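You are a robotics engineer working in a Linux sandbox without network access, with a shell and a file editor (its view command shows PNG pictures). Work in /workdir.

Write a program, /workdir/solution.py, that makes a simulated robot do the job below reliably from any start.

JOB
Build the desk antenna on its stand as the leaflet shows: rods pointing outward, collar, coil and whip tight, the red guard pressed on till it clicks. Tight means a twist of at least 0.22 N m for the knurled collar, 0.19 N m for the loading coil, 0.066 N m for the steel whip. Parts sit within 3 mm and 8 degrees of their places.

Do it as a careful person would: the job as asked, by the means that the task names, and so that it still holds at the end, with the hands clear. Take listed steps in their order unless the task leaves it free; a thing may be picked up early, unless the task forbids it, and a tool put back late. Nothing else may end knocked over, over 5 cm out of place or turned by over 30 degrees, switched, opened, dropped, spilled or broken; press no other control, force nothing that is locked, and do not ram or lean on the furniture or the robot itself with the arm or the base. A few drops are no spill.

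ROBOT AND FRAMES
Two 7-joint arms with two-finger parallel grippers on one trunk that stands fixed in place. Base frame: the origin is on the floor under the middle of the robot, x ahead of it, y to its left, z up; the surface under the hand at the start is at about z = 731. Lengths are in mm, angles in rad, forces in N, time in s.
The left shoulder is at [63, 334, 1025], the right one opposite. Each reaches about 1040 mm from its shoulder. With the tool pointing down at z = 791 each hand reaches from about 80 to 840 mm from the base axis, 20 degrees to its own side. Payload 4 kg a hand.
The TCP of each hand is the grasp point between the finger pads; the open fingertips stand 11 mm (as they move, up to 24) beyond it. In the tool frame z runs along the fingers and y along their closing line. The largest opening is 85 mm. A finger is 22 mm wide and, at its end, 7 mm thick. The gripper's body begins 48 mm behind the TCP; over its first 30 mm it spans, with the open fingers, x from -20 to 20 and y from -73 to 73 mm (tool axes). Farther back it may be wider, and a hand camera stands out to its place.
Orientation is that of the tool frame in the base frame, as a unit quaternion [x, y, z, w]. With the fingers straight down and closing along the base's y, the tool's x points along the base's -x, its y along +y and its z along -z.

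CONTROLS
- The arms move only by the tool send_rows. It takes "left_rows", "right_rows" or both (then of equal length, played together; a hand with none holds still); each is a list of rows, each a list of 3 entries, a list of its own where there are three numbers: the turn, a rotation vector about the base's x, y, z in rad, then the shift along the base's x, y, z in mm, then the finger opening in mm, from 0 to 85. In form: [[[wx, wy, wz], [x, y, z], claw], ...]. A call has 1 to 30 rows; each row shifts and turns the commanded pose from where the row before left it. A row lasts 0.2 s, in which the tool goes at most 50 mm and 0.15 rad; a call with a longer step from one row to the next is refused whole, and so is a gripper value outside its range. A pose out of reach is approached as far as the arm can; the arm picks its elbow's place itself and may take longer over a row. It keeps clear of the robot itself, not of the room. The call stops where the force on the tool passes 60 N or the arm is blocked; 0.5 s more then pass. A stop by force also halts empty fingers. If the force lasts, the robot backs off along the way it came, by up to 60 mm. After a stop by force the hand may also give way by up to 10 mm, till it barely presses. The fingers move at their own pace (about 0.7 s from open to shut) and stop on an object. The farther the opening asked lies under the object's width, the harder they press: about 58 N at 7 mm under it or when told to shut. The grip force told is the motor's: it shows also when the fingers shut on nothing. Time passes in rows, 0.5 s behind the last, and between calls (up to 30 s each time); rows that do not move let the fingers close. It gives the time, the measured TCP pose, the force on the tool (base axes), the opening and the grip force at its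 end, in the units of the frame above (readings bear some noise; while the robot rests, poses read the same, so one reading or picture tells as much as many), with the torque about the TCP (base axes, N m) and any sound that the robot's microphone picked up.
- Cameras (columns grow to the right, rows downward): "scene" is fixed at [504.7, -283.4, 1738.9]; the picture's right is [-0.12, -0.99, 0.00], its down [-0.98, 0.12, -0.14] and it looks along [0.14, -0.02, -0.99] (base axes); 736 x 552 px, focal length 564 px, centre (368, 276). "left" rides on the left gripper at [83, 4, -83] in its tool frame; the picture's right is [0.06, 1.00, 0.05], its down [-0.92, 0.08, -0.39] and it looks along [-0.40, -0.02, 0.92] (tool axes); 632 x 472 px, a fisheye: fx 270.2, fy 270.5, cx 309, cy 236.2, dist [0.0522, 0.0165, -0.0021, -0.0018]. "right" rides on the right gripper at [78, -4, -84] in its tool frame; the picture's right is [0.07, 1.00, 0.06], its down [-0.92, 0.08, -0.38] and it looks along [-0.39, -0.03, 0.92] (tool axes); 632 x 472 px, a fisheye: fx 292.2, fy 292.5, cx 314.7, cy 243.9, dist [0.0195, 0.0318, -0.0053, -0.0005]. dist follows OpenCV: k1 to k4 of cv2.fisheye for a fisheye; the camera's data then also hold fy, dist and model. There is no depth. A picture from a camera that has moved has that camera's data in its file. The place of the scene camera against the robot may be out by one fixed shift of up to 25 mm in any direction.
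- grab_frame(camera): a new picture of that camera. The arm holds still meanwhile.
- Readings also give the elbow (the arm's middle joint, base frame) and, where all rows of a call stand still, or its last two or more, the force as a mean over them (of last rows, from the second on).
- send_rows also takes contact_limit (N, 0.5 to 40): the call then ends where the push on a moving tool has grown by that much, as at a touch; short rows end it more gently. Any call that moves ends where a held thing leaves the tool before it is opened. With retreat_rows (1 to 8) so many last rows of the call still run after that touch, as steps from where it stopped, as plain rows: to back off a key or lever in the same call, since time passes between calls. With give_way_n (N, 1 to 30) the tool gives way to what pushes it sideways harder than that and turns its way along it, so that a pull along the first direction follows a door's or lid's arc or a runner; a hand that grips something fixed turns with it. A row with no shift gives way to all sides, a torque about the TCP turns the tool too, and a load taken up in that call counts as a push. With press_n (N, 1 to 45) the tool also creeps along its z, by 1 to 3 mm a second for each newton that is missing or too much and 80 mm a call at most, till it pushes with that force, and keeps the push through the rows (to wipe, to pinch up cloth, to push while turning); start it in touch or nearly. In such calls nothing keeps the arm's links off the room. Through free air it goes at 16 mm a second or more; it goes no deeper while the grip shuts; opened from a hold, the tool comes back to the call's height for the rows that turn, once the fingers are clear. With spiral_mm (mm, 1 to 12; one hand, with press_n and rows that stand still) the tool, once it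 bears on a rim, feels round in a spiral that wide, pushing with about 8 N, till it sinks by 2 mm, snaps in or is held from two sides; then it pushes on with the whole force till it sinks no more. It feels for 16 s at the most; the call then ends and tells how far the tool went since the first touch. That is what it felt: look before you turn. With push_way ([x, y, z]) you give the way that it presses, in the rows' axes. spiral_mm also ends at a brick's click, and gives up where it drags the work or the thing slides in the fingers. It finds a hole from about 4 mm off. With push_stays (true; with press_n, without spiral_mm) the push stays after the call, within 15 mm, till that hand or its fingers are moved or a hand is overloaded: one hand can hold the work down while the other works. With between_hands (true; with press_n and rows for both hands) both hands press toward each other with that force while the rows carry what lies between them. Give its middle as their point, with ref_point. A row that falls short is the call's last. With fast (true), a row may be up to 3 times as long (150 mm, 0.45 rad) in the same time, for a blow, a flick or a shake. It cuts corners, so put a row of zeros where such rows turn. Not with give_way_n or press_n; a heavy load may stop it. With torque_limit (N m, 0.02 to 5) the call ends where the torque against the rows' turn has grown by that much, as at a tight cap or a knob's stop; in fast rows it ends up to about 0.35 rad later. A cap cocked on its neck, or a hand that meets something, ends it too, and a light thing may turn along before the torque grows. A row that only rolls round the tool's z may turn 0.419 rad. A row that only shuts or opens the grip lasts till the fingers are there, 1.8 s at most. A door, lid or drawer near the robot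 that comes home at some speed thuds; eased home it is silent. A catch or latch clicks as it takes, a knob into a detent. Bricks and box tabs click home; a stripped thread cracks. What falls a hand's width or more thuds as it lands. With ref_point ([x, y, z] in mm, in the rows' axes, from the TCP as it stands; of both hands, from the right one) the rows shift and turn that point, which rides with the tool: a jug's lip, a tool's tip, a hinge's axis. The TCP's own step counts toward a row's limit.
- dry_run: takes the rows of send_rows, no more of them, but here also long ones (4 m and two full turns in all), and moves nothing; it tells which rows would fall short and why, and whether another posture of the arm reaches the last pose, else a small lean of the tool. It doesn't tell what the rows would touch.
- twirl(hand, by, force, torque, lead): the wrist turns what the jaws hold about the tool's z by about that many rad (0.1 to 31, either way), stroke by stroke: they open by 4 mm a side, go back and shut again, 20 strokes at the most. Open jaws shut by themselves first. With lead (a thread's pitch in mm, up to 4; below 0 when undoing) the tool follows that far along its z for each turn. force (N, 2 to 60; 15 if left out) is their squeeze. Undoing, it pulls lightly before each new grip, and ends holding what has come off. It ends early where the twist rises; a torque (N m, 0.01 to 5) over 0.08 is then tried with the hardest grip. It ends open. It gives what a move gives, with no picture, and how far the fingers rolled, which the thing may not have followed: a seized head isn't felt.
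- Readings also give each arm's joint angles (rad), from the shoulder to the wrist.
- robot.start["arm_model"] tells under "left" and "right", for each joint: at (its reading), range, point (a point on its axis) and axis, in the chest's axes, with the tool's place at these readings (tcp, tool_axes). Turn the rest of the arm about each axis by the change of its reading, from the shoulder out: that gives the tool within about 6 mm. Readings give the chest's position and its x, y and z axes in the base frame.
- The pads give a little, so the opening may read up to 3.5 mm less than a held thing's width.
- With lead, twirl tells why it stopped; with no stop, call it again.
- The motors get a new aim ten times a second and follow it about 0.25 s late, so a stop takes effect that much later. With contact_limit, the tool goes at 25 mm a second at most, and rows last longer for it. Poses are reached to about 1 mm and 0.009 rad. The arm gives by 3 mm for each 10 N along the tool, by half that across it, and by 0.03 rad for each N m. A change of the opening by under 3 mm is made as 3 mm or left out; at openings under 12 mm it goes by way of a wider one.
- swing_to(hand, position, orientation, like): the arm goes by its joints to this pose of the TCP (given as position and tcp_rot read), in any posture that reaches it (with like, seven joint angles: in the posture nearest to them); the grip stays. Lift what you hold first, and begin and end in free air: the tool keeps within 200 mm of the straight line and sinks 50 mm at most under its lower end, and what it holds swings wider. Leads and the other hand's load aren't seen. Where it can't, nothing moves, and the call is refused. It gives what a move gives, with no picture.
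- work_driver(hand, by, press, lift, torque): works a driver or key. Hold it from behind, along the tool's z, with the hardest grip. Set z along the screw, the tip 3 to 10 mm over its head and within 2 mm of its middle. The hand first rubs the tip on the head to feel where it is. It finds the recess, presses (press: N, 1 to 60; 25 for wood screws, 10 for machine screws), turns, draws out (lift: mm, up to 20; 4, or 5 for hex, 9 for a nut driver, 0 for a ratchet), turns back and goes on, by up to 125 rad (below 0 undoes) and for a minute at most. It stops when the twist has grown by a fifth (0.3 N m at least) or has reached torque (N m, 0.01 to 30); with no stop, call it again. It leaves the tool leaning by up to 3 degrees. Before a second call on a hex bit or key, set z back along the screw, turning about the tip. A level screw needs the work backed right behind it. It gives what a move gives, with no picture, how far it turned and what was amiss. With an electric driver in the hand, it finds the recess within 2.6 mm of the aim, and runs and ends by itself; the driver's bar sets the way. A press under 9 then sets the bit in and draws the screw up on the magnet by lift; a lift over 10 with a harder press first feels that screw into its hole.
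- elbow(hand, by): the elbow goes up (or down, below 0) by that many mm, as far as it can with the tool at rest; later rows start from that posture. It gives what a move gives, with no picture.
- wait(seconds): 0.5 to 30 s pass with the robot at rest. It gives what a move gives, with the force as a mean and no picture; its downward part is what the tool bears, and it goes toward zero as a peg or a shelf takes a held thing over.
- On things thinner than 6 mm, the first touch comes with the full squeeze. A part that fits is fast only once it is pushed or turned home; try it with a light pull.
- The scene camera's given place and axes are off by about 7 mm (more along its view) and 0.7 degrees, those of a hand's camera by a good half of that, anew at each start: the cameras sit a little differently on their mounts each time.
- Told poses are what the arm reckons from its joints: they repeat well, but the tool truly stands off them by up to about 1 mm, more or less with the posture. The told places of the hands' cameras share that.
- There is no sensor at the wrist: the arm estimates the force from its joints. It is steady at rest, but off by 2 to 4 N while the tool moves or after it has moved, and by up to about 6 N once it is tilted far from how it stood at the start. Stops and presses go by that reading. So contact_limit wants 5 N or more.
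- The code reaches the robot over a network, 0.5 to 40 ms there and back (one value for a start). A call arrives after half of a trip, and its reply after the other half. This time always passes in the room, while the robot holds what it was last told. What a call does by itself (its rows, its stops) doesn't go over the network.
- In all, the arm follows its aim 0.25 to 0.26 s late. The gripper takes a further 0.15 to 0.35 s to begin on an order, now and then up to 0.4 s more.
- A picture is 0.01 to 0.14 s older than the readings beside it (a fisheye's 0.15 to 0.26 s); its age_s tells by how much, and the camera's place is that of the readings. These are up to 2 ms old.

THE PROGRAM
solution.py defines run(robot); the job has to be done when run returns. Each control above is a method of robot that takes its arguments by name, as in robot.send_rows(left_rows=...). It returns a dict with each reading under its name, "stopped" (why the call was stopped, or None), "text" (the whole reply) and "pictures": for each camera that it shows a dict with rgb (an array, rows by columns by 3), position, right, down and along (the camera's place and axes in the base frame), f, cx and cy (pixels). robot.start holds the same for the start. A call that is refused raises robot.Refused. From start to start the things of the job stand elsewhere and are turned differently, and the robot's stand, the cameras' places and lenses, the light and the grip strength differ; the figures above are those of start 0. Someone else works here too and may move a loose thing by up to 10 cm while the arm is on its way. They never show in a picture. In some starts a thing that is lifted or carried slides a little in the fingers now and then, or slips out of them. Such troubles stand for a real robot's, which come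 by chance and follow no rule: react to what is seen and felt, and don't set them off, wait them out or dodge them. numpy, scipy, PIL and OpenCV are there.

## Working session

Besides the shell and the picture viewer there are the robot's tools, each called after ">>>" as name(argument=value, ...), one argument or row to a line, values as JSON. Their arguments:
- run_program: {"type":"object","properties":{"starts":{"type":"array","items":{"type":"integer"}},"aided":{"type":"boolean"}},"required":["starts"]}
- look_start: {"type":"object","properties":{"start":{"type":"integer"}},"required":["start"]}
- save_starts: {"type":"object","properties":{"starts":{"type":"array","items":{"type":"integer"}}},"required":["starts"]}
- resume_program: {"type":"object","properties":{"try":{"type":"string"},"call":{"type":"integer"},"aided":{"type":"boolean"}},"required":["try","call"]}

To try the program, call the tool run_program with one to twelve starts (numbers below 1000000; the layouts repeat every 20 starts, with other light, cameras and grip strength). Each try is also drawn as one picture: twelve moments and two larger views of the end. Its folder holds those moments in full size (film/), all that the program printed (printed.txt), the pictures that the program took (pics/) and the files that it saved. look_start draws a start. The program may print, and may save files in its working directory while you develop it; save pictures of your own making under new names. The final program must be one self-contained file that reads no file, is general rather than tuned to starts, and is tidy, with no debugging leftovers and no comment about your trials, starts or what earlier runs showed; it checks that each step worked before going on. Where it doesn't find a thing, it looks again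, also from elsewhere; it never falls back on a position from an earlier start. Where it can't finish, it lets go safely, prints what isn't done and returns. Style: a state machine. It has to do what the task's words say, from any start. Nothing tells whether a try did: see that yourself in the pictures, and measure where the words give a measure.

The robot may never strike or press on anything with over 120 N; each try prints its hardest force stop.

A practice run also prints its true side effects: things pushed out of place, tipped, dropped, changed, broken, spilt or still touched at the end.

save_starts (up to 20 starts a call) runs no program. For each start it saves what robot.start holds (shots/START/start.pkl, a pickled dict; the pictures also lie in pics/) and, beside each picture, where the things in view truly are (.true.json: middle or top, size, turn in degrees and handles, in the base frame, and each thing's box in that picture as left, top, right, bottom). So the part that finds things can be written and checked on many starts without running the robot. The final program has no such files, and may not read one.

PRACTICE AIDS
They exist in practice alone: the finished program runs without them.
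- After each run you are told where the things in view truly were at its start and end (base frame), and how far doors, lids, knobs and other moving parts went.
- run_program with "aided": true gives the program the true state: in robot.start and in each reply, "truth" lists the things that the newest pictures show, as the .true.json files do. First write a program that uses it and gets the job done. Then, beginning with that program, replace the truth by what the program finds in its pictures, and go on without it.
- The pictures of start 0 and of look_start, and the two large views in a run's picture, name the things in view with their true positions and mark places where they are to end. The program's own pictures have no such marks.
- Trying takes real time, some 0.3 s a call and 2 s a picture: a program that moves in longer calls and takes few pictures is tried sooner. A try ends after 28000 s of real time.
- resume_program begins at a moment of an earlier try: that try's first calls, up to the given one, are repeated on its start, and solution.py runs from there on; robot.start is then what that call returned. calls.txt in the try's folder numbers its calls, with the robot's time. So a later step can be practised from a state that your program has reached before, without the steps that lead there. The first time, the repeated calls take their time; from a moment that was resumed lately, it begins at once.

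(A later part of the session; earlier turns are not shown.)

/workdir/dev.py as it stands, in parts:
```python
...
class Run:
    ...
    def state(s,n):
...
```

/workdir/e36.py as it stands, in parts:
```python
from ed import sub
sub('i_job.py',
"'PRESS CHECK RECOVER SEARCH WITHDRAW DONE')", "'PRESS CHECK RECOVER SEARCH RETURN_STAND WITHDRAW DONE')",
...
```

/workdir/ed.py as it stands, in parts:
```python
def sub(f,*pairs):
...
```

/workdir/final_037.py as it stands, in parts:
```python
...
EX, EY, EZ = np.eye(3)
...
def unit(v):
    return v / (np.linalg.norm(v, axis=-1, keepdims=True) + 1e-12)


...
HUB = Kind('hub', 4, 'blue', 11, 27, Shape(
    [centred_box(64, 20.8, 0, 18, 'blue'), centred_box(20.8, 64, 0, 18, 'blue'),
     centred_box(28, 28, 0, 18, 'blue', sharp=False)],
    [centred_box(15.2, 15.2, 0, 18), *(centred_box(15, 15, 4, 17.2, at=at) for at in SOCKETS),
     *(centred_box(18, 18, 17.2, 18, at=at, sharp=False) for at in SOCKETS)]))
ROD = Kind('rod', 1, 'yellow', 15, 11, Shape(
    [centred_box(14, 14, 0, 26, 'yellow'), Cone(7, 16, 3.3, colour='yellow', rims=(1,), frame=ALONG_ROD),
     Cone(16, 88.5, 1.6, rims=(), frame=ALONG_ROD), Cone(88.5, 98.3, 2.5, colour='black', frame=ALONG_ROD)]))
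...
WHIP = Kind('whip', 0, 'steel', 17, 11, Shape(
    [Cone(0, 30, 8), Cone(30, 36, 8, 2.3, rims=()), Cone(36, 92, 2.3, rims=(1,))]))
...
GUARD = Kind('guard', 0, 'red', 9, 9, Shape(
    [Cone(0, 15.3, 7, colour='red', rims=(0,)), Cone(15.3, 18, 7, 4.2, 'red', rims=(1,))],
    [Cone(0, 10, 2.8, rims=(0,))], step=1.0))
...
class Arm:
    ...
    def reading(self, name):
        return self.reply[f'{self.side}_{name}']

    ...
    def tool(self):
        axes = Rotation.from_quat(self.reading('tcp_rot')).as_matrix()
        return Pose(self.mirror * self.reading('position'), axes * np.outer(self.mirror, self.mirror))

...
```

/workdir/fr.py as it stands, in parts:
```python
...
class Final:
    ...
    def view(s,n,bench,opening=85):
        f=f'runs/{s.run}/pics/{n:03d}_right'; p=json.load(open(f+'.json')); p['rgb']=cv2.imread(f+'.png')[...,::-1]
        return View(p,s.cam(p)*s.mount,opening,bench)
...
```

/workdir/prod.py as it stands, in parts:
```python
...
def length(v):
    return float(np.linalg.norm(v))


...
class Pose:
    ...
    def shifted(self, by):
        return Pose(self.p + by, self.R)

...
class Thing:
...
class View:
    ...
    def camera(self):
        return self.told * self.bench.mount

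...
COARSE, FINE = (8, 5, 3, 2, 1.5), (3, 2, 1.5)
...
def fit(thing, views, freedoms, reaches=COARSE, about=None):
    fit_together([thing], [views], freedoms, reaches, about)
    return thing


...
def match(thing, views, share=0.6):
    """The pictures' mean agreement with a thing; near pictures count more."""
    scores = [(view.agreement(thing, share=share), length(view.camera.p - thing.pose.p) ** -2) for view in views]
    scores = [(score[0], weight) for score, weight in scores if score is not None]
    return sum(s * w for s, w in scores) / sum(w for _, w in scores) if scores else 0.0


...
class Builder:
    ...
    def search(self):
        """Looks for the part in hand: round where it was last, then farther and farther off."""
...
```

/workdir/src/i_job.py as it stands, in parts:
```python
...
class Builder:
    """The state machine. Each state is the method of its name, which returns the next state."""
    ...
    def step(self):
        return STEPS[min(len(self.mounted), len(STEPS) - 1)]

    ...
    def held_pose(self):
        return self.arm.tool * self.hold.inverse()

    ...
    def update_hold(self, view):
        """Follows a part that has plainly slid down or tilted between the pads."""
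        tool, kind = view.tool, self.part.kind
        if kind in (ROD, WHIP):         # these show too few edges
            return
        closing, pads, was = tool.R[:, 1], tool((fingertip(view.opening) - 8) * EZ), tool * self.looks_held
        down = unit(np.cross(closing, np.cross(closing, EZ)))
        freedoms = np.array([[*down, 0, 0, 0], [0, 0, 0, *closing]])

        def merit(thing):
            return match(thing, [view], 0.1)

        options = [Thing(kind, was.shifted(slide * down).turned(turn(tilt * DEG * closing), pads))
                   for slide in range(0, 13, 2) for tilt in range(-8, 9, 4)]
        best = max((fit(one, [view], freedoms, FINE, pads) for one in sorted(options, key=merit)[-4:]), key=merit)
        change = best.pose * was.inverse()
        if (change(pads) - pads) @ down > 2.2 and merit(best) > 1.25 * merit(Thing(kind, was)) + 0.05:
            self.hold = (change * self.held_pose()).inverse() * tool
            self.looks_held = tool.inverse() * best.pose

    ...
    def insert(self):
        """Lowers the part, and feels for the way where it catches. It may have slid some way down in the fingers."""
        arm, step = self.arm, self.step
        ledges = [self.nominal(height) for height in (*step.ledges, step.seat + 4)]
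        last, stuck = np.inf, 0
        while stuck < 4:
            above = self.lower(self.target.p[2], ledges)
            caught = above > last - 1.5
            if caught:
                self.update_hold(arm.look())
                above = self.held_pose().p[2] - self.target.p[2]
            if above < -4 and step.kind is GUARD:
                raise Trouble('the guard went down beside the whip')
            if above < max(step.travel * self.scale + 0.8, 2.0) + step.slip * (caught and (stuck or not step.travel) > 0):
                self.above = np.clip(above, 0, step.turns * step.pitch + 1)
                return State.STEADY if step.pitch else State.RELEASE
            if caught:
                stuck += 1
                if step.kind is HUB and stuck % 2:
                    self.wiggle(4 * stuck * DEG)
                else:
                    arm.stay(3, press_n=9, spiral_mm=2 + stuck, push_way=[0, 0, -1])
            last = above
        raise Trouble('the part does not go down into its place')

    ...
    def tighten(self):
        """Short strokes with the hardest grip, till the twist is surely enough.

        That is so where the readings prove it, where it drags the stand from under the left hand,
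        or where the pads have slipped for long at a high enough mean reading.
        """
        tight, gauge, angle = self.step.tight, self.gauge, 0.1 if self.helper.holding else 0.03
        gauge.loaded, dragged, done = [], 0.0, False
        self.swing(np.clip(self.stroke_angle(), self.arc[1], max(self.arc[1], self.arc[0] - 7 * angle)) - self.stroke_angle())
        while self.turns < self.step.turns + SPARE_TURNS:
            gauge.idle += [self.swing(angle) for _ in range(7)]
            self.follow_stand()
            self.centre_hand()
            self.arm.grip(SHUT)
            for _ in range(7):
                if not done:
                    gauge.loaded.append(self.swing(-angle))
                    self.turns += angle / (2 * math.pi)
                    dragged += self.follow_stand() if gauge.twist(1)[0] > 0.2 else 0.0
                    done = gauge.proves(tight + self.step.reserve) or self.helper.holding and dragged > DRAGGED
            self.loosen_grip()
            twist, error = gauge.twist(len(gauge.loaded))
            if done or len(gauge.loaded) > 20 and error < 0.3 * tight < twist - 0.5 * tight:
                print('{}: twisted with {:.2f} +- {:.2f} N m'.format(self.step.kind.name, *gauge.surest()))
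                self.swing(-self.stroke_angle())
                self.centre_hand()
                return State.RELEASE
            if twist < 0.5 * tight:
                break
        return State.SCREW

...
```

View /workdir/v/o.png

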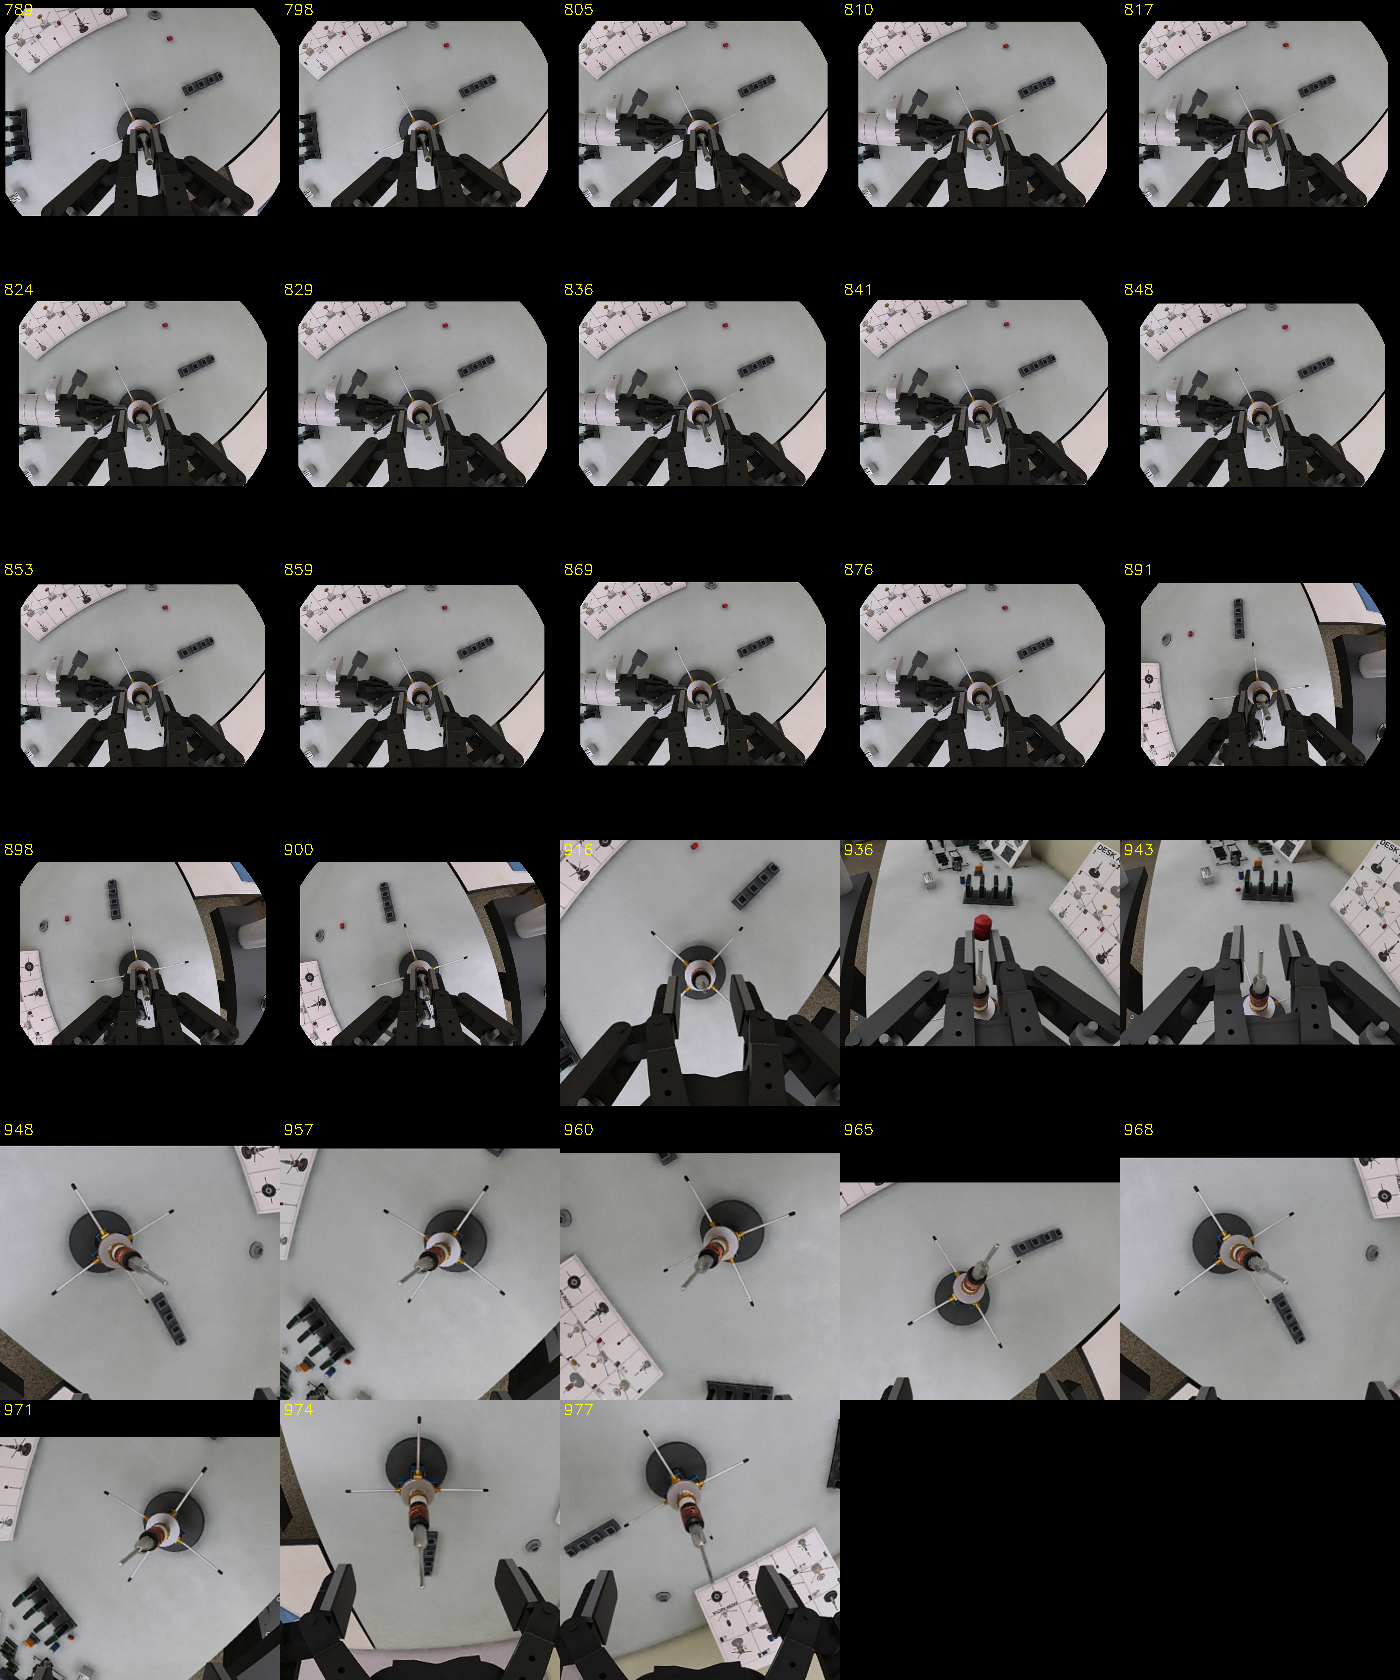

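```bash
cd /workdir && for d in runs/0{29,30,31,35,43}_*; do [ -f $d/log.txt ] && echo "${d#runs/} $(grep '= choose guard' $d/log.txt | tail -1 | grep -o 'lean [0-9>]*') $(sed -n '/^> insert guard/,/^> re/p' $d/log.txt | grep -E '= lower|contact=' | sed -E 's/.*F (\[[^]]*\]).*\] +(.{0,12}).*/\1 \2/; s/= lower above ([-0-9.]*).*/a=\1;/' | tr '\n' ' ' | tr -s ' ' | cut -c1-150)"; done; python3 - <<'E'
import cv2,numpy as np
ims=[]
for n in (920,931,936,943):
    im=cv2.imread(f'/workdir/runs/042_start182/pics/{n}_right.png')[230:410,240:400]; im=cv2.resize(im,None,fx=2.2,fy=2.2,interpolation=cv2.INTER_CUBIC); cv2.putText(im,str(n),(3,14),0,0.5,(0,255,255),1); ims.append(im)
cv2.imwrite('/workdir/v/o.png',np.hstack(ims))
E
```

```text
029_start100 lean 0>90 [2.7 1.4 1.3] stopped in r a=2.5; 
029_start101 lean 0>90 [-1.2 -4.7 0.5] stopped in r a=1.8; 
029_start103  
029_start107  
029_start109 lean 35>55 [ 0.2 -1.3 0.3] stopped in r a=7.8; [-0.7 -1.4 2.4] stopped in r a=2.3; 
029_start110 lean 0>90 [-0.1 2.6 0.3] stopped in r a=2.4; 
029_start112 lean 20>70 [-0.1 -0.7 -0.1] stopped in r a=4.7; [ 0.3 -1.1 0.5] stopped in r a=4.6; 
029_start113 lean 35>55 [-1.2 1.6 -0.9] stopped in r a=8.7; [-1.4 0. -0.5] stopped in r a=8.6; [ 0. -1.1 0.1] stopped in r a=2.9; 
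029_start114 lean 10>80 [1.2 4.2 3. ] stopped in r a=2.2; 
029_start115  
029_start116 lean 60>30 [-1.7 0.9 1.1] stopped in r a=10.0; [-1.7 1. 1.1] stopped in r a=10.2; [0. 1.6 3.4] stopped in r a=2.4; 
029_start117 lean 40>50 [ 0.1 -3.2 1.3] stopped in r a=7.6; [ 1. -3.9 7.2] {'heard': 's a=0.4; 
030_start103 lean 0>90 [ 2.5 0.3 -1.7] stopped in r a=1.3; 
030_start107 lean 35>55 [-0.3 0. 4.2] stopped in r a=2.6; 
030_start115 lean 37>5 [ 1.8 -1.1 2.4] stopped in r a=12.7; [ 0.8 -0.8 3.2] stopped in r a=12.6; [ 0.8 -3.4 3.7] | z1015 y-11 a=-7.3; 
030_start118  
030_start119  
030_start120 lean 45>45 [ 5. 1.7 -2. ] | z1026 y-64 a=-2.5; 
030_start122 lean 15>75 [-1.6 4.6 5.3] stopped in r a=0.0; 
030_start124 lean 40>50 [ 2.8 -1.2 0.1] stopped in r a=9.7; [ 2.7 -1.2 0.3] stopped in r a=9.5; [-0.4 -0.8 5.8] | z1012 y-16 a=1.1; 
030_start125 lean 35>55 
030_start126 lean 25>65 [ 3.1 -0.7 2. ] stopped in r a=1.7; 
030_start128 lean 30>60 [0.2 1.1 2.2] stopped in r a=2.7; 
030_start131 lean 25>65 [ 0.2 -0.6 0.7] stopped in r a=2.2; 
031_start119 lean 0>90 [-2.8 1.9 0.5] stopped in r a=9.5; [-2.8 1.9 0.7] stopped in r a=9.2; [-3.2 1.6 -0.1] stopped in r a=2.8; 
031_start121 lean 0>90 [-1.1 -3. 7.6] | z1040 y-12 a=1.5; 
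031_start123 lean 35>55 [ 0.4 -0.7 -0.5] stopped in r a=7.6; [ 1.4 -0.2 1.9] stopped in r a=2.0; 
031_start127 lean 35>55 [-1.9 1.6 2.2] stopped in r a=2.2; 
031_start129 lean 35>55 [-1.5 -0.4 4.4] stopped in r a=1.9; 
031_start130 lean 0>90 [ 3.4 0.1 -1.6] stopped in r a=2.1; 
031_start132 lean 20>70 [-0.9 2.8 3.1] stopped in r a=4.0; 
031_start133 lean 35>55 [ 3.9 -0.9 1.6] stopped in r a=8.6; [ 2.7 -0.7 -2.6] stopped in r a=1.7; 
031_start134 lean 35>55 [-2. 4.3 3.1] stopped in r a=2.6; 
031_start136 lean 60>30 [-0.6 0.3 1. ] stopped in r a=2.2; 
035_start101 lean 0>90 [ 0. -2.4 -0.1] stopped in r a=8.9; [-1.4 -3.1 -0.4] stopped in r a=9.0; [-0.1 -2.5 5.8] | z1040 y-12 a=2.1; 
035_start103 lean 0>90 [ 3.1 -0.4 -0.8] stopped in r a=2.8; 
035_start107  
035_start109 lean 20>70 [-1.1 -4.4 2.7] stopped in r a=1.6; 
035_start110 lean 5>85 [ 1. 2.9 -2.4] stopped in r a=1.5; 
035_start112 lean 20>70 [ 0.8 -1.9 0. ] stopped in r a=1.4; 
035_start140 lean 5>85 [ 1.1 -0.9 5.9] stopped in r a=1.6; 
035_start153 lean 15>75 [-0.7 0.7 3.4] stopped in r a=2.2; 
035_start157 lean 31>50 [ 2. -4.1 1.6] stopped in r a=2.6; 
035_start158 lean 45>45 [-1.2 3.4 8.2] | z1033 y139 a=1.6; 
043_start208 lean 25>65 [-2.5 -3.2 0.8] stopped in r a=2.7; 
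043_start211 lean 25>65 [ 3.2 -2.7 3.9] stopped in r a=1.4; 
043_start228 lean 25>65 [ 0. -1. 1.6] stopped in r a=2.5; 
043_start231 lean 25>65 [ 4.1 -1.5 3.4] | z1038 y-10 a=1.3; 
```

View /workdir/v/o.png

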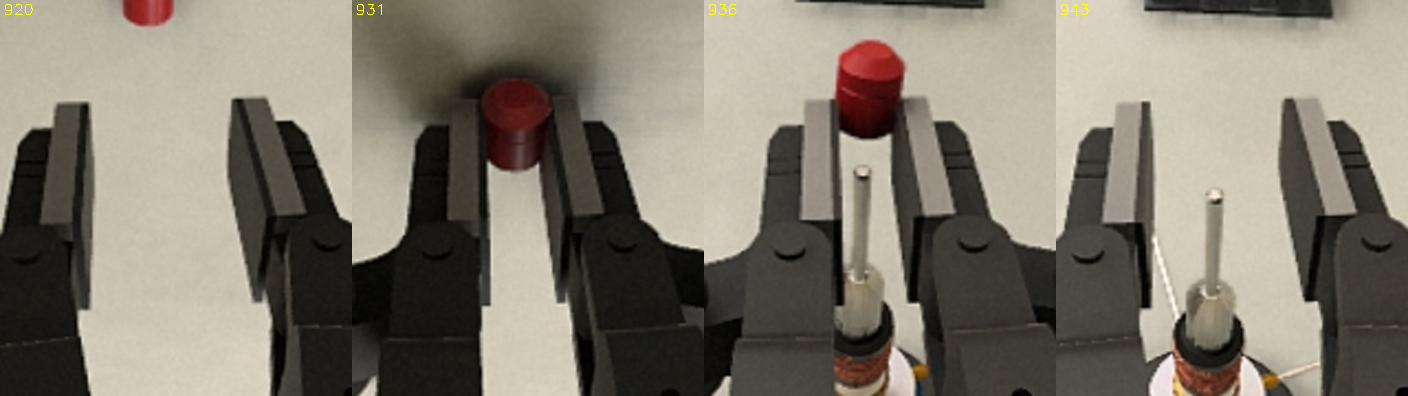

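```bash
cd /workdir && cat > t101.py <<'E'
from dev import *
import re
for d in sorted(glob.glob('runs/0[2-4]*')):
    if not os.path.exists(d+'/log.txt') or int(d[5:8])<28: continue
    L=open(d+'/log.txt').read().splitlines(); state=None; r=None
    for l in L:
        if l.startswith('> '): state=l.split()[1]; n0=int(l.split()[4]); pick=n0 if state=='pick' else locals().get('pick')
        if l.startswith('! SLID') and state in('pick','carry','set_down'):
            r=r or Run(d[5:]); n=int(l.split()[4]); v=np.array(re.search(r'\[(.*?)\]',l).group(1).split(),float)
            if length(v)>20: continue
            R=lambda k:Rotation.from_quat(r.calls[k][2]['right_tcp_rot']).as_matrix()
            g=next(k for k in range(pick+1,n+1) if r.calls[k][2].get('right_grip_force',0)>20)
            ang=lambda w:round(math.degrees(math.atan2(w[0],w[2])))
            print(d[5:],state,l.split()[2],'call',n,'+',n-g,'t',round(r.calls[n][2]['clock']-r.calls[g][2]['clock'],1),'len',round(length(v),1),'dir',ang(R(n).T@v),'down@pick',ang(-R(g)[2]),'down@now',ang(-R(n)[2]))
E
python3 t101.py; sed -n '/^> insert guard/,/^> check/p' runs/030_start120/log.txt | cut -c1-170
```

```text
028_start102 carry sleeve call 70 + 5 t 7.1 len 7.4 dir -69 down@pick 30 down@now 27
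028_start102 carry rod call 278 + 4 t 7.9 len 2.9 dir 5 down@pick 25 down@now 25
028_start102 set_down coil call 714 + 5 t 7.5 len 5.3 dir -140 down@pick 40 down@now -50
028_start104 set_down guard call 128 + 6 t 5.5 len 2.1 dir 157 down@pick -15 down@now -15
028_start104 carry hub call 187 + 4 t 6.8 len 4.9 dir 18 down@pick 30 down@now 30
028_start104 carry rod call 251 + 4 t 8.0 len 4.5 dir -25 down@pick -10 down@now -10
028_start104 carry disc call 336 + 8 t 7.9 len 2.1 dir -80 down@pick -15 down@now -15
028_start104 carry insulator call 1076 + 6 t 8.0 len 2.6 dir 177 down@pick -5 down@now -5
028_start105 carry whip call 682 + 6 t 6.1 len 3.8 dir -137 down@pick -10 down@now -9
028_start105 carry guard call 887 + 5 t 8.1 len 7.3 dir -144 down@pick 35 down@now -55
028_start108 carry coil call 700 + 6 t 7.6 len 15.0 dir 89 down@pick 0 down@now 0
028_start111 set_down coil call 68 + 6 t 8.2 len 2.3 dir 141 down@pick 25 down@now -65
028_start111 carry hub call 176 + 4 t 8.4 len 2.4 dir -65 down@pick 30 down@now 26
028_start111 carry rod call 209 + 7 t 11.7 len 2.2 dir 92 down@pick 10 down@now 10
028_start111 carry rod call 262 + 4 t 8.2 len 2.3 dir -102 down@pick 10 down@now 9
028_start111 carry rod call 291 + 6 t 8.3 len 2.2 dir 97 down@pick -5 down@now -5
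028_start111 carry rod call 313 + 4 t 8.3 len 2.5 dir 36 down@pick 5 down@now 3
028_start111 carry disc call 340 + 7 t 12.0 len 2.4 dir -104 down@pick -15 down@now -14
028_start111 carry collar call 365 + 4 t 8.4 len 2.1 dir -90 down@pick 0 down@now 0
028_start111 set_down guard call 703 + 4 t 7.6 len 2.0 dir 103 down@pick -15 down@now -15
028_start112 carry rod call 135 + 4 t 8.3 len 2.9 dir 5 down@pick 10 down@now 2
028_start112 carry guard call 1456 + 5 t 4.8 len 2.5 dir -85 down@pick -20 down@now -20
029_start103 carry hub call 143 + 4 t 5.5 len 4.2 dir 24 down@pick 25 down@now 25
029_start107 carry sleeve call 84 + 6 t 8.3 len 3.6 dir 83 down@pick -30 down@now -15
029_start112 carry rod call 229 + 4 t 6.6 len 6.5 dir 2 down@pick -5 down@now -5
029_start113 carry rod call 152 + 4 t 7.2 len 2.1 dir 96 down@pick 10 down@now 10
029_start113 carry rod call 266 + 6 t 8.7 len 2.2 dir 82 down@pick -6 down@now -5
029_start113 set_down coil call 523 + 4 t 7.4 len 2.6 dir -120 down@pick 35 down@now -55
029_start113 carry coil call 544 + 6 t 9.6 len 2.0 dir -83 down@pick 0 down@now 0
029_start113 carry whip call 660 + 6 t 10.2 len 2.6 dir -145 down@pick -10 down@now -10
029_start114 carry collar call 271 + 5 t 6.7 len 2.7 dir 95 down@pick 0 down@now 0
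029_start114 carry guard call 1110 + 5 t 10.5 len 2.3 dir -56 down@pick -10 down@now 80
029_start116 carry disc call 237 + 6 t 7.7 len 2.1 dir -102 down@pick -15 down@now -15
029_start117 set_down collar call 376 + 7 t 16.0 len 3.2 dir -75 down@pick 35 down@now -55
029_start117 set_down collar call 380 + 11 t 24.0 len 2.4 dir 95 down@pick 35 down@now -55
029_start117 carry whip call 794 + 6 t 8.8 len 9.7 dir -83 down@pick -15 down@now -6
029_start117 carry guard call 1019 + 4 t 8.0 len 2.3 dir -117 down@pick 40 down@now -50
030_start103 carry rod call 271 + 4 t 7.9 len 3.7 dir 8 down@pick 10 down@now 10
030_start103 set_down rod call 310 + 4 t 6.4 len 7.3 dir 0 down@pick 30 down@now -60
030_start103 carry rod call 385 + 4 t 8.2 len 3.6 dir 27 down@pick 17 down@now 5
030_start107 set_down rod call 66 + 4 t 3.6 len 3.8 dir 1 down@pick 0 down@now 0
030_start107 carry rod call 164 + 4 t 6.2 len 4.9 dir -9 down@pick -10 down@now -10
030_start107 carry rod call 238 + 4 t 6.1 len 2.2 dir -11 down@pick -10 down@now -10
030_start107 carry collar call 312 + 4 t 5.8 len 3.6 dir -166 down@pick 0 down@now 0
030_start115 set_down disc call 115 + 4 t 7.0 len 2.8 dir -36 down@pick -20 down@now -20
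030_start115 carry rod call 221 + 4 t 6.5 len 4.1 dir -8 down@pick 10 down@now 10
030_start115 carry guard call 1194 + 5 t 5.7 len 10.2 dir -86 down@pick 25 down@now 1
030_start118 carry rod call 238 + 4 t 7.4 len 3.6 dir -2 down@pick -10 down@now -10
030_start118 carry collar call 326 + 4 t 7.9 len 3.0 dir -21 down@pick 0 down@now 0
030_start119 carry hub call 91 + 7 t 11.4 len 2.1 dir -135 down@pick -30 down@now -30
030_start119 set_down rod call 232 + 4 t 5.2 len 2.4 dir -17 down@pick -60 down@now 30
030_start119 set_down collar call 358 + 6 t 6.1 len 2.2 dir 11 down@pick -15 down@now -15
030_start120 carry rod call 142 + 4 t 7.5 len 2.5 dir 41 down@pick -10 down@now -10
030_start120 carry rod call 170 + 7 t 9.0 len 2.1 dir 61 down@pick 5 down@now 5
030_start120 carry rod call 262 + 4 t 7.5 len 2.1 dir 62 down@pick -5 down@now -5
030_start120 set_down coil call 595 + 4 t 7.9 len 2.2 dir 65 down@pick 40 down@now -49
030_start120 carry guard call 975 + 5 t 8.5 len 2.8 dir 34 down@pick 0 down@now 9
030_start120 set_down guard call 1014 + 7 t 13.9 len 2.3 dir -74 down@pick -55 down@now -55
030_start122 carry collar call 274 + 4 t 7.8 len 2.7 dir -52 down@pick 0 down@now 0
030_start122 carry guard call 860 + 4 t 8.0 len 2.4 dir -135 down@pick 15 down@now -53
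030_start124 set_down rod call 280 + 4 t 14.1 len 2.1 dir -94 down@pick -10 down@now -10
030_start124 carry disc call 432 + 8 t 10.2 len 2.1 dir -151 down@pick -15 down@now -15
030_start124 set_down coil call 642 + 4 t 3.7 len 2.1 dir 180 down@pick 5 down@now 5
030_start124 carry guard call 1142 + 5 t 4.7 len 4.0 dir -73 down@pick 20 down@now 20
030_start124 pick guard call 1177 + 3 t 3.1 len 12.8 dir 122 down@pick 40 down@now 40
030_start125 carry sleeve call 67 + 5 t 11.4 len 2.6 dir -15 down@pick 30 down@now 30
030_start125 carry disc call 228 + 5 t 7.8 len 3.1 dir 90 down@pick 0 down@now 0
030_start128 carry sleeve call 137 + 5 t 11.4 len 2.2 dir 95 down@pick 30 down@now 30
030_start128 carry rod call 194 + 4 t 8.1 len 2.2 dir -46 down@pick 10 down@now 4
030_start128 carry rod call 201 + 11 t 15.4 len 2.0 dir -163 down@pick 10 down@now 10
030_start128 carry whip call 839 + 6 t 6.7 len 8.2 dir -13 down@pick -10 down@now -5
030_start131 carry rod call 171 + 7 t 11.5 len 2.1 dir -117 down@pick 10 down@now 10
031_start119 carry sleeve call 71 + 9 t 13.0 len 2.3 dir 46 down@pick -30 down@now -30
031_start119 carry hub call 120 + 5 t 10.2 len 3.0 dir 168 down@pick -30 down@now -30
031_start119 carry rod call 158 + 4 t 7.8 len 4.3 dir 6 down@pick -10 down@now -10
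031_start119 carry rod call 184 + 7 t 9.8 len 2.1 dir -110 down@pick 15 down@now 15
031_start119 carry disc call 237 + 4 t 8.3 len 4.0 dir -20 down@pick 0 down@now 0
031_start119 carry disc call 244 + 11 t 15.9 len 5.1 dir 70 down@pick 0 down@now 1
031_start119 set_down disc call 281 + 4 t 6.8 len 2.5 dir 154 down@pick 35 down@now -55
031_start119 carry guard call 1275 + 4 t 8.2 len 2.3 dir -6 down@pick 0 down@now -82
031_start121 carry collar call 230 + 11 t 12.8 len 2.0 dir -149 down@pick 0 down@now 0
031_start127 carry rod call 197 + 4 t 6.0 len 3.3 dir -13 down@pick -5 down@now -5
031_start127 carry rod call 217 + 4 t 8.1 len 6.7 dir 9 down@pick 5 down@now 5
031_start132 carry rod call 143 + 11 t 12.4 len 2.1 dir 127 down@pick -10 down@now -10
031_start132 carry rod call 189 + 4 t 8.0 len 3.1 dir -16 down@pick -10 down@now -10
031_start132 carry coil call 499 + 10 t 12.6 len 2.2 dir -64 down@pick 0 down@now 0
031_start132 carry whip call 602 + 5 t 8.2 len 2.1 dir -91 down@pick -30 down@now -30
031_start134 carry hub call 93 + 9 t 12.1 len 2.3 dir -49 down@pick 30 down@now 30
031_start134 carry coil call 534 + 9 t 12.3 len 2.1 dir -90 down@pick 0 down@now 0
031_start134 carry whip call 662 + 9 t 9.8 len 2.2 dir -113 down@pick -30 down@now -30
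031_start136 set_down coil call 73 + 4 t 8.1 len 2.3 dir -93 down@pick -45 down@now 43
031_start136 carry sleeve call 113 + 4 t 8.0 len 2.1 dir -90 down@pick -30 down@now -15
031_start136 carry rod call 224 + 7 t 11.7 len 2.0 dir -110 down@pick 5 down@now 5
031_start136 carry disc call 273 + 5 t 10.0 len 2.6 dir 109 down@pick -15 down@now -15
031_start136 carry coil call 501 + 4 t 8.1 len 2.3 dir -74 down@pick 0 down@now 0
031_start136 carry whip call 629 + 5 t 8.2 len 2.7 dir -72 down@pick 30 down@now -24
031_start136 carry whip call 630 + 6 t 14.4 len 2.8 dir 54 down@pick 30 down@now 30
031_start136 carry guard call 775 + 4 t 7.6 len 2.5 dir 87 down@pick -60 down@now 24
035_start103 carry hub call 225 + 4 t 5.3 len 2.8 dir 33 down@pick 25 down@now 25
035_start103 carry rod call 290 + 4 t 6.0 len 4.6 dir 8 down@pick 10 down@now 10
035_start103 set_down guard call 1060 + 16 t 22.5 len 2.2 dir 174 down@pick 0 down@now -1
035_start107 carry disc call 348 + 4 t 1.6 len 15.2 dir -14 down@pick -15 down@now -15
035_start107 carry collar call 415 + 4 t 6.1 len 3.0 dir -160 down@pick 0 down@now 0
035_start107 carry insulator call 649 + 8 t 7.3 len 2.0 dir -165 down@pick -10 down@now -10
035_start112 set_down coil call 547 + 4 t 6.0 len 3.6 dir -11 down@pick -5 down@now -5
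035_start140 carry hub call 116 + 8 t 14.1 len 2.2 dir 92 down@pick 30 down@now 30
035_start140 carry rod call 138 + 7 t 9.0 len 2.1 dir -116 down@pick -10 down@now -10
035_start140 set_down rod call 144 + 13 t 17.8 len 2.1 dir 71 down@pick -10 down@now -10
035_start140 carry rod call 228 + 4 t 7.6 len 3.8 dir 8 down@pick -5 down@now -5
035_start140 set_down rod call 250 + 4 t 6.4 len 5.4 dir 3 down@pick -15 down@now -15
035_start140 carry rod call 272 + 4 t 6.7 len 2.7 dir -3 down@pick -10 down@now -10
035_start140 set_down coil call 594 + 5 t 6.5 len 15.0 dir -1 down@pick 35 down@now -38
035_start157 carry insulator call 691 + 7 t 9.0 len 2.0 dir 130 down@pick -5 down@now -5
035_start158 carry rod call 201 + 4 t 7.3 len 2.1 dir -13 down@pick -10 down@now -10
035_start158 set_down coil call 548 + 10 t 20.7 len 2.2 dir -1 down@pick 35 down@now -55
043_start208 carry insulator call 666 + 4 t 5.9 len 3.1 dir -173 down@pick 5 down@now 5
043_start208 carry whip call 814 + 11 t 13.5 len 2.1 dir 77 down@pick -30 down@now -30
043_start211 carry rod call 199 + 8 t 12.1 len 2.4 dir 132 down@pick 10 down@now 11
043_start211 carry rod call 214 + 5 t 10.9 len 2.2 dir -88 down@pick 10 down@now 10
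043_start211 carry insulator call 465 + 5 t 9.6 len 2.4 dir 117 down@pick -5 down@now -5
043_start211 carry guard call 796 + 4 t 8.0 len 2.0 dir -36 down@pick -25 down@now 65
043_start231 set_down coil call 72 + 7 t 11.7 len 2.0 dir -155 down@pick 25 down@now -65
> insert guard call 1036 cpu 110 wall 2365
  # 1037 1518.7 16 contact=7 [ 587.1  -17.3 1046.3] F [ 5.   1.7 -2. ] T -0.06 w 14.3 38 q [-0.6  1.   1.1 -1.5]   | z1026 y-64 t7
= lower above -2.5 [ 604.   -19.9 1019.3]
> release guard call 1037 cpu 110 wall 2372
  # 1038 1520.2 1 [ 587.3  -17.3 1046.6] F [ 0.8  1.2 -2.9] T -0.1 w 28.3 0 q [-0.6  1.   1.1 -1.5]   
  # 1039 1521.5 4 [ 585.6  -17.  1077.1] F [ 3.  1. -5.] T -0.21 w 28.3 0 q [-0.6  1.   1.1 -1.4]   
= release stan[-1.6 -0.9 -1.9] y159 t0 coll[-1.6 -0.9 -2.4] y-109 t0 coil[-1.6 -0.9 -2.5] y154 t0 whip[-1.6 -0.9 -2.9] y34 t0
> check guard call 1039 cpu 110 wall 2375
```

```bash
cd /workdir && cat > e37.py <<'E'
from ed import sub
sub('i_job.py',
'''        """Follows a part that has plainly slid down or tilted between the pads."""
''','''        """Follows a part that has plainly slid between the pads: down, or along the fingers if it was turned over on its way."""
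''',
'''        down = unit(np.cross(closing, np.cross(closing, EZ)))
        freedoms''','''        down = unit(np.cross(closing, np.cross(closing, EZ))) if was.R[2] @ self.part.pose.R[2] > 0.7 else tool.R[:, 2]
        freedoms''',
'''            if above < -4 and step.kind is GUARD:
''','''            if self.unclicked and above < -min(1 + self.troubles, 4):
''',
'''        or where the pads have slipped for long at a high enough mean reading.
''','''        or where the pads have slipped for long at a high enough mean reading. The hardest of very many strokes
        lies well over their mean.
''',
'''            twist, error = gauge.twist(len(gauge.loaded))
            if done or len(gauge.loaded) > 20 and error < 0.3 * tight < twist - 0.5 * tight:
''','''            count = len(gauge.loaded)
            twist, error = gauge.twist(count)
            if done or count > 20 and error < 0.3 * tight and twist > tight * (1 if count < 80 else 0.75):
''')
E
python3 e37.py && ./build.sh final && cat > t102.py <<'E'
from dev import *
import final_037 as old, types
old_up=types.FunctionType(old.Builder.update_hold.__code__,vars(sys.modules['prod']))
for run in sys.argv[1:]:
    run=run.split('/')[-1]; r=Run(run)
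    for f in sorted(glob.glob(r.dir+'/snap/*.pkl'),key=lambda f:int(f.split('/')[-1].split('_')[0])):
        n,name=f.split('/')[-1][:-4].split('_',1); n=int(n)
        if name not in('carry','set_down'): continue
        try: B=r.state(n)
        except Exception: continue
        ks=[k for k in sorted(r.pics) if k>n]
        if not ks or not B.hold or B.looks_held is None or B.part.kind in(ROD,WHIP): continue
        k=ks[0]; v=r.view(k,B.bench); B.arm.reply=[c for c in r.calls[:k+1] if c and 'right_position' in c[2]][-1][2]
        if B.arm.width<3 or B.arm.width>60 and B.part.kind is not HUB or B.held_pose().R[2]@B.part.pose.R[2]>0.7: continue
        T=[t for t in r.calls[k][2].get('truth') or [] if t['name'].endswith(B.part.kind.name)]
        h,lh=B.hold,B.looks_held; mid=lambda:B.held_pose()(B.part.kind.shape.middle*B.scale); m0=mid(); out=[]
        err=lambda:round(length(mid()-T[0]['centre']),1) if T else None
        e0=err()
        for fn in(old_up,Builder.update_hold):
            B.hold,B.looks_held=h,lh; fn(B,v); out+=[round(length(mid()-m0),1),err()]
        print(run,k,name,B.part.kind.name,e0,*out,flush=True)
E
(python3 t102.py runs/030* runs/043* > o1.txt 2>&1 & python3 t102.py runs/031* runs/035* > o2.txt 2>&1; wait); cat o1.txt o2.txt | wc -l; cat o1.txt o2.txt | awk '$6>0||$8>0||($5!="None"&&$5>3.5)'; cat fr.py
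```

```text
82
030_start115 99 set_down coil 0.6 2.3 2.3 0.0 0.6
030_start119 720 set_down coil 35.5 0.0 35.5 0.0 35.5
030_start120 1029 carry guard 1.5 6.5 8.0 0.0 1.5
030_start128 1052 carry guard 0.6 0.0 0.6 3.3 3.2
043_start208 908 carry guard 0.7 1.4 0.9 4.4 4.4
043_start211 798 carry guard 1.8 0.0 1.8 2.0 1.0
043_start231 785 carry guard 1.3 0.0 1.3 3.8 3.7
031_start119 282 set_down disc 0.9 0.0 0.9 2.3 2.1
031_start119 1277 carry guard 4.1 0.0 4.1 0.0 4.1
031_start132 748 carry guard 0.9 1.7 2.0 0.0 0.9
# pictures of a run of the final program
from dev import *
import json
class Final:
    def __init__(s,run):
        s.run=run; st=pickle.load(open(f"shots/{run.split('start')[1]}/start.pkl",'rb')); p=st['pictures']['right']
        s.mount=s.cam(p).inverse()*Pose(np.array(st['right_position']),Rotation.from_quat(st['right_tcp_rot']).as_matrix())
        s.nums=sorted(int(f.split('/')[-1].split('_')[0]) for f in glob.glob(f'runs/{run}/pics/*_right.png'))[1:]; s.start=st
    @staticmethod
    def cam(p): return Pose(np.array(p['position'],float),np.array([p['right'],p['down'],p['along']],float).T)
    def view(s,n,bench,opening=85):
        f=f'runs/{s.run}/pics/{n:03d}_right'; p=json.load(open(f+'.json')); p['rgb']=cv2.imread(f+'.png')[...,::-1]
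        return View(p,s.cam(p)*s.mount,opening,bench)
    def found(s):
        f=f'v/found_{s.run}.pkl'
        if not os.path.exists(f):
            class R: start=s.start
            B=Builder(R()); B.views=[s.view(n,B.bench) for n in s.nums[:7]]; B.stand=find_stand(B.views)
            B.views+=[s.view(n,B.bench,0) for n in s.nums[7:14]]; calibrate(B.bench,[B.stand],B.views,(12,9,6,4,3)); square_up(B.stand,B.views); B.find(); b=B.bench
            pickle.dump(((b.mount.p,b.mount.R,b.table,b.scale),[(t.kind.name,t.pose.p,t.pose.R) for t in B.room.things]),open(f,'wb'))
        (p,R,z,k),th=pickle.load(open(f,'rb'))
        return Bench(Pose(p,R),z,k),[Thing(KINDS[k],Pose(p,R)) for k,p,R in th]
```

>>> save_starts(
  starts=[182],
)

```text
shots/182: start.pkl, pics/000_scene.true.json, pics/000_right.true.json, pics/000_left.true.json
```

```bash
cd /workdir && cat > t103.py <<'E'
from dev import *
ims=[]
for run in sys.argv[1:]:
    run=run.split('/')[-1]; r=Run(run)
    for f in sorted(glob.glob(r.dir+'/snap/*_carry.pkl'),key=lambda f:int(f.split('/')[-1].split('_')[0]))[-3:]:
        n,name=f.split('/')[-1][:-4].split('_',1); n=int(n)
        try: B=r.state(n)
        except Exception: continue
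        ks=[k for k in sorted(r.pics) if k>n]
        if not ks or not B.hold or B.part.kind is not GUARD: continue
        k=ks[0]; v=r.view(k,B.bench); B.arm.reply=[c for c in r.calls[:k+1] if c and 'right_position' in c[2]][-1][2]
        if not 3<B.arm.width<20: continue
        T=[t for t in r.calls[k][2].get('truth') or [] if t['name'].endswith('guard')]
        tool=v.tool; across=unit(np.cross(tool.R[:,1],tool(20*EZ)-v.camera.p)); across*=np.sign(across@tool.R[:,2]); H=B.held_pose(); m=GUARD.shape.middle*B.scale
        merit=lambda t:match(t,[v],0.1)
        best=max((fit(Thing(GUARD,H.shifted(s*across)),[v],np.array([[*across,0,0,0]]),FINE) for s in(-4,-2,0,2,4)),key=merit)
        was=tool*B.looks_held
        print(run,k,'lean',round(math.degrees(math.atan2(-tool.R[2,0],-tool.R[2,2]))),'pick %.1f carry %.1f'%((was.p-H.p)@across,(best.pose.p-H.p)@across),'true',T and round((T[0]['centre']-H(m))@across,1),'merit nom %.2f was %.2f best %.2f'%(merit(Thing(GUARD,H)),merit(Thing(GUARD,was)),merit(best)),flush=True)
E
(python3 t103.py runs/030* runs/043* > o1.txt 2>&1 & python3 t103.py runs/031* runs/035* > o2.txt 2>&1; wait); cat o1.txt o2.txt
```

```text
030_start103 1038 lean -90 pick 0.2 carry -0.2 true 1.1 merit nom 0.52 was 0.46 best 0.54
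030_start107 840 lean -55 pick -0.1 carry 0.0 true 0.5 merit nom 0.49 was 0.48 best 0.49
030_start115 1232 lean -5 pick -0.7 carry -0.8 true 1.6 merit nom 0.21 was 0.47 best 0.50
030_start120 1029 lean -45 pick 0.5 carry -0.3 true -0.1 merit nom 0.40 was 0.35 best 0.43
030_start122 862 lean -75 pick 0.8 carry 0.7 true 0.5 merit nom 0.21 was 0.51 best 0.53
030_start124 1207 lean -50 pick -0.5 carry -0.5 true -0.3 merit nom 0.21 was 0.24 best 0.24
030_start126 921 lean -65 pick -0.0 carry -0.2 true 0.1 merit nom 0.46 was 0.46 best 0.48
030_start128 1052 lean 60 pick 0.3 carry 0.3 true 0.4 merit nom 0.35 was 0.44 best 0.43
030_start131 915 lean 65 pick -0.5 carry -0.7 true 0.1 merit nom 0.45 was 0.62 best 0.66
043_start208 908 lean 65 pick -0.3 carry 0.3 true 0.6 merit nom 0.54 was 0.40 best 0.59
043_start211 798 lean 65 pick -0.2 carry -0.6 true -0.5 merit nom 0.42 was 0.49 best 0.65
043_start228 730 lean 65 pick 0.4 carry 0.4 true 1.2 merit nom 0.29 was 0.37 best 0.37
043_start231 785 lean 65 pick -0.2 carry -0.4 true -1.1 merit nom 0.37 was 0.47 best 0.49
031_start119 1277 lean -90 pick 0.3 carry 0.0 true 0.7 merit nom 0.57 was 0.46 best 0.57
031_start121 654 lean -90 pick -0.1 carry -0.3 true 1.2 merit nom 0.50 was 0.54 best 0.57
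031_start123 951 lean -55 pick -0.2 carry 0.2 true 0.6 merit nom 0.45 was 0.44 best 0.45
031_start127 824 lean -55 pick -0.2 carry -0.0 true 0.2 merit nom 0.53 was 0.52 best 0.53
031_start129 804 lean 55 pick -0.2 carry -0.3 true -0.1 merit nom 0.65 was 0.73 best 0.73
031_start130 758 lean -90 pick -0.0 carry -0.3 true -0.1 merit nom 0.47 was 0.48 best 0.52
031_start132 748 lean 70 pick 0.3 carry -0.4 true 0.7 merit nom 0.51 was 0.40 best 0.54
031_start133 866 lean -55 pick -0.0 carry 1.0 true 0.5 merit nom 0.37 was 0.36 best 0.44
031_start134 798 lean -55 pick -0.5 carry -0.3 true -0.9 merit nom 0.33 was 0.33 best 0.34
031_start136 777 lean 30 pick -0.3 carry 0.0 true 0.9 merit nom 0.44 was 0.39 best 0.43
035_start101 864 lean -90 pick 0.3 carry -0.3 true -0.0 merit nom 0.52 was 0.38 best 0.62
035_start103 1050 lean -90 pick 0.0 carry -0.2 true 0.5 merit nom 0.45 was 0.44 best 0.48
035_start103 1099 lean 90 pick 0.1 carry 0.2 true 1.0 merit nom 0.35 was 0.37 best 0.39
035_start109 869 lean 55 pick 0.5 carry 0.7 true 1.3 merit nom 0.40 was 0.74 best 0.79
035_start109 914 lean -70 pick -0.2 carry -0.1 true 0.3 merit nom 0.46 was 0.45 best 0.45
035_start110 888 lean -90 pick 0.0 carry -0.3 true -0.6 merit nom 0.52 was 0.50 best 0.58
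035_start110 940 lean 85 pick 0.4 carry -0.3 true 0.4 merit nom 0.34 was 0.29 best 0.37
035_start112 837 lean -70 pick 0.1 carry 0.3 true 0.9 merit nom 0.44 was 0.47 best 0.48
035_start140 1054 lean 90 pick 0.3 carry -0.4 true 1.2 merit nom 0.33 was 0.25 best 0.32
035_start140 1096 lean -84 pick -0.5 carry -0.5 true 0.0 merit nom 0.41 was 0.56 best 0.56
035_start153 912 lean -55 pick 0.3 carry 0.6 true 0.2 merit nom 0.30 was 0.50 best 0.62
035_start153 962 lean -75 pick -0.1 carry -0.9 true -0.6 merit nom 0.22 was 0.26 best 0.40
035_start157 1124 lean -50 pick -0.5 carry -0.7 true -1.0 merit nom 0.30 was 0.43 best 0.47
035_start157 1171 lean 50 pick -0.6 carry -0.8 true -0.1 merit nom 0.29 was 0.62 best 0.69
035_start158 1072 lean -45 pick -0.2 carry -0.2 true -0.6 merit nom 0.33 was 0.35 best 0.36
```

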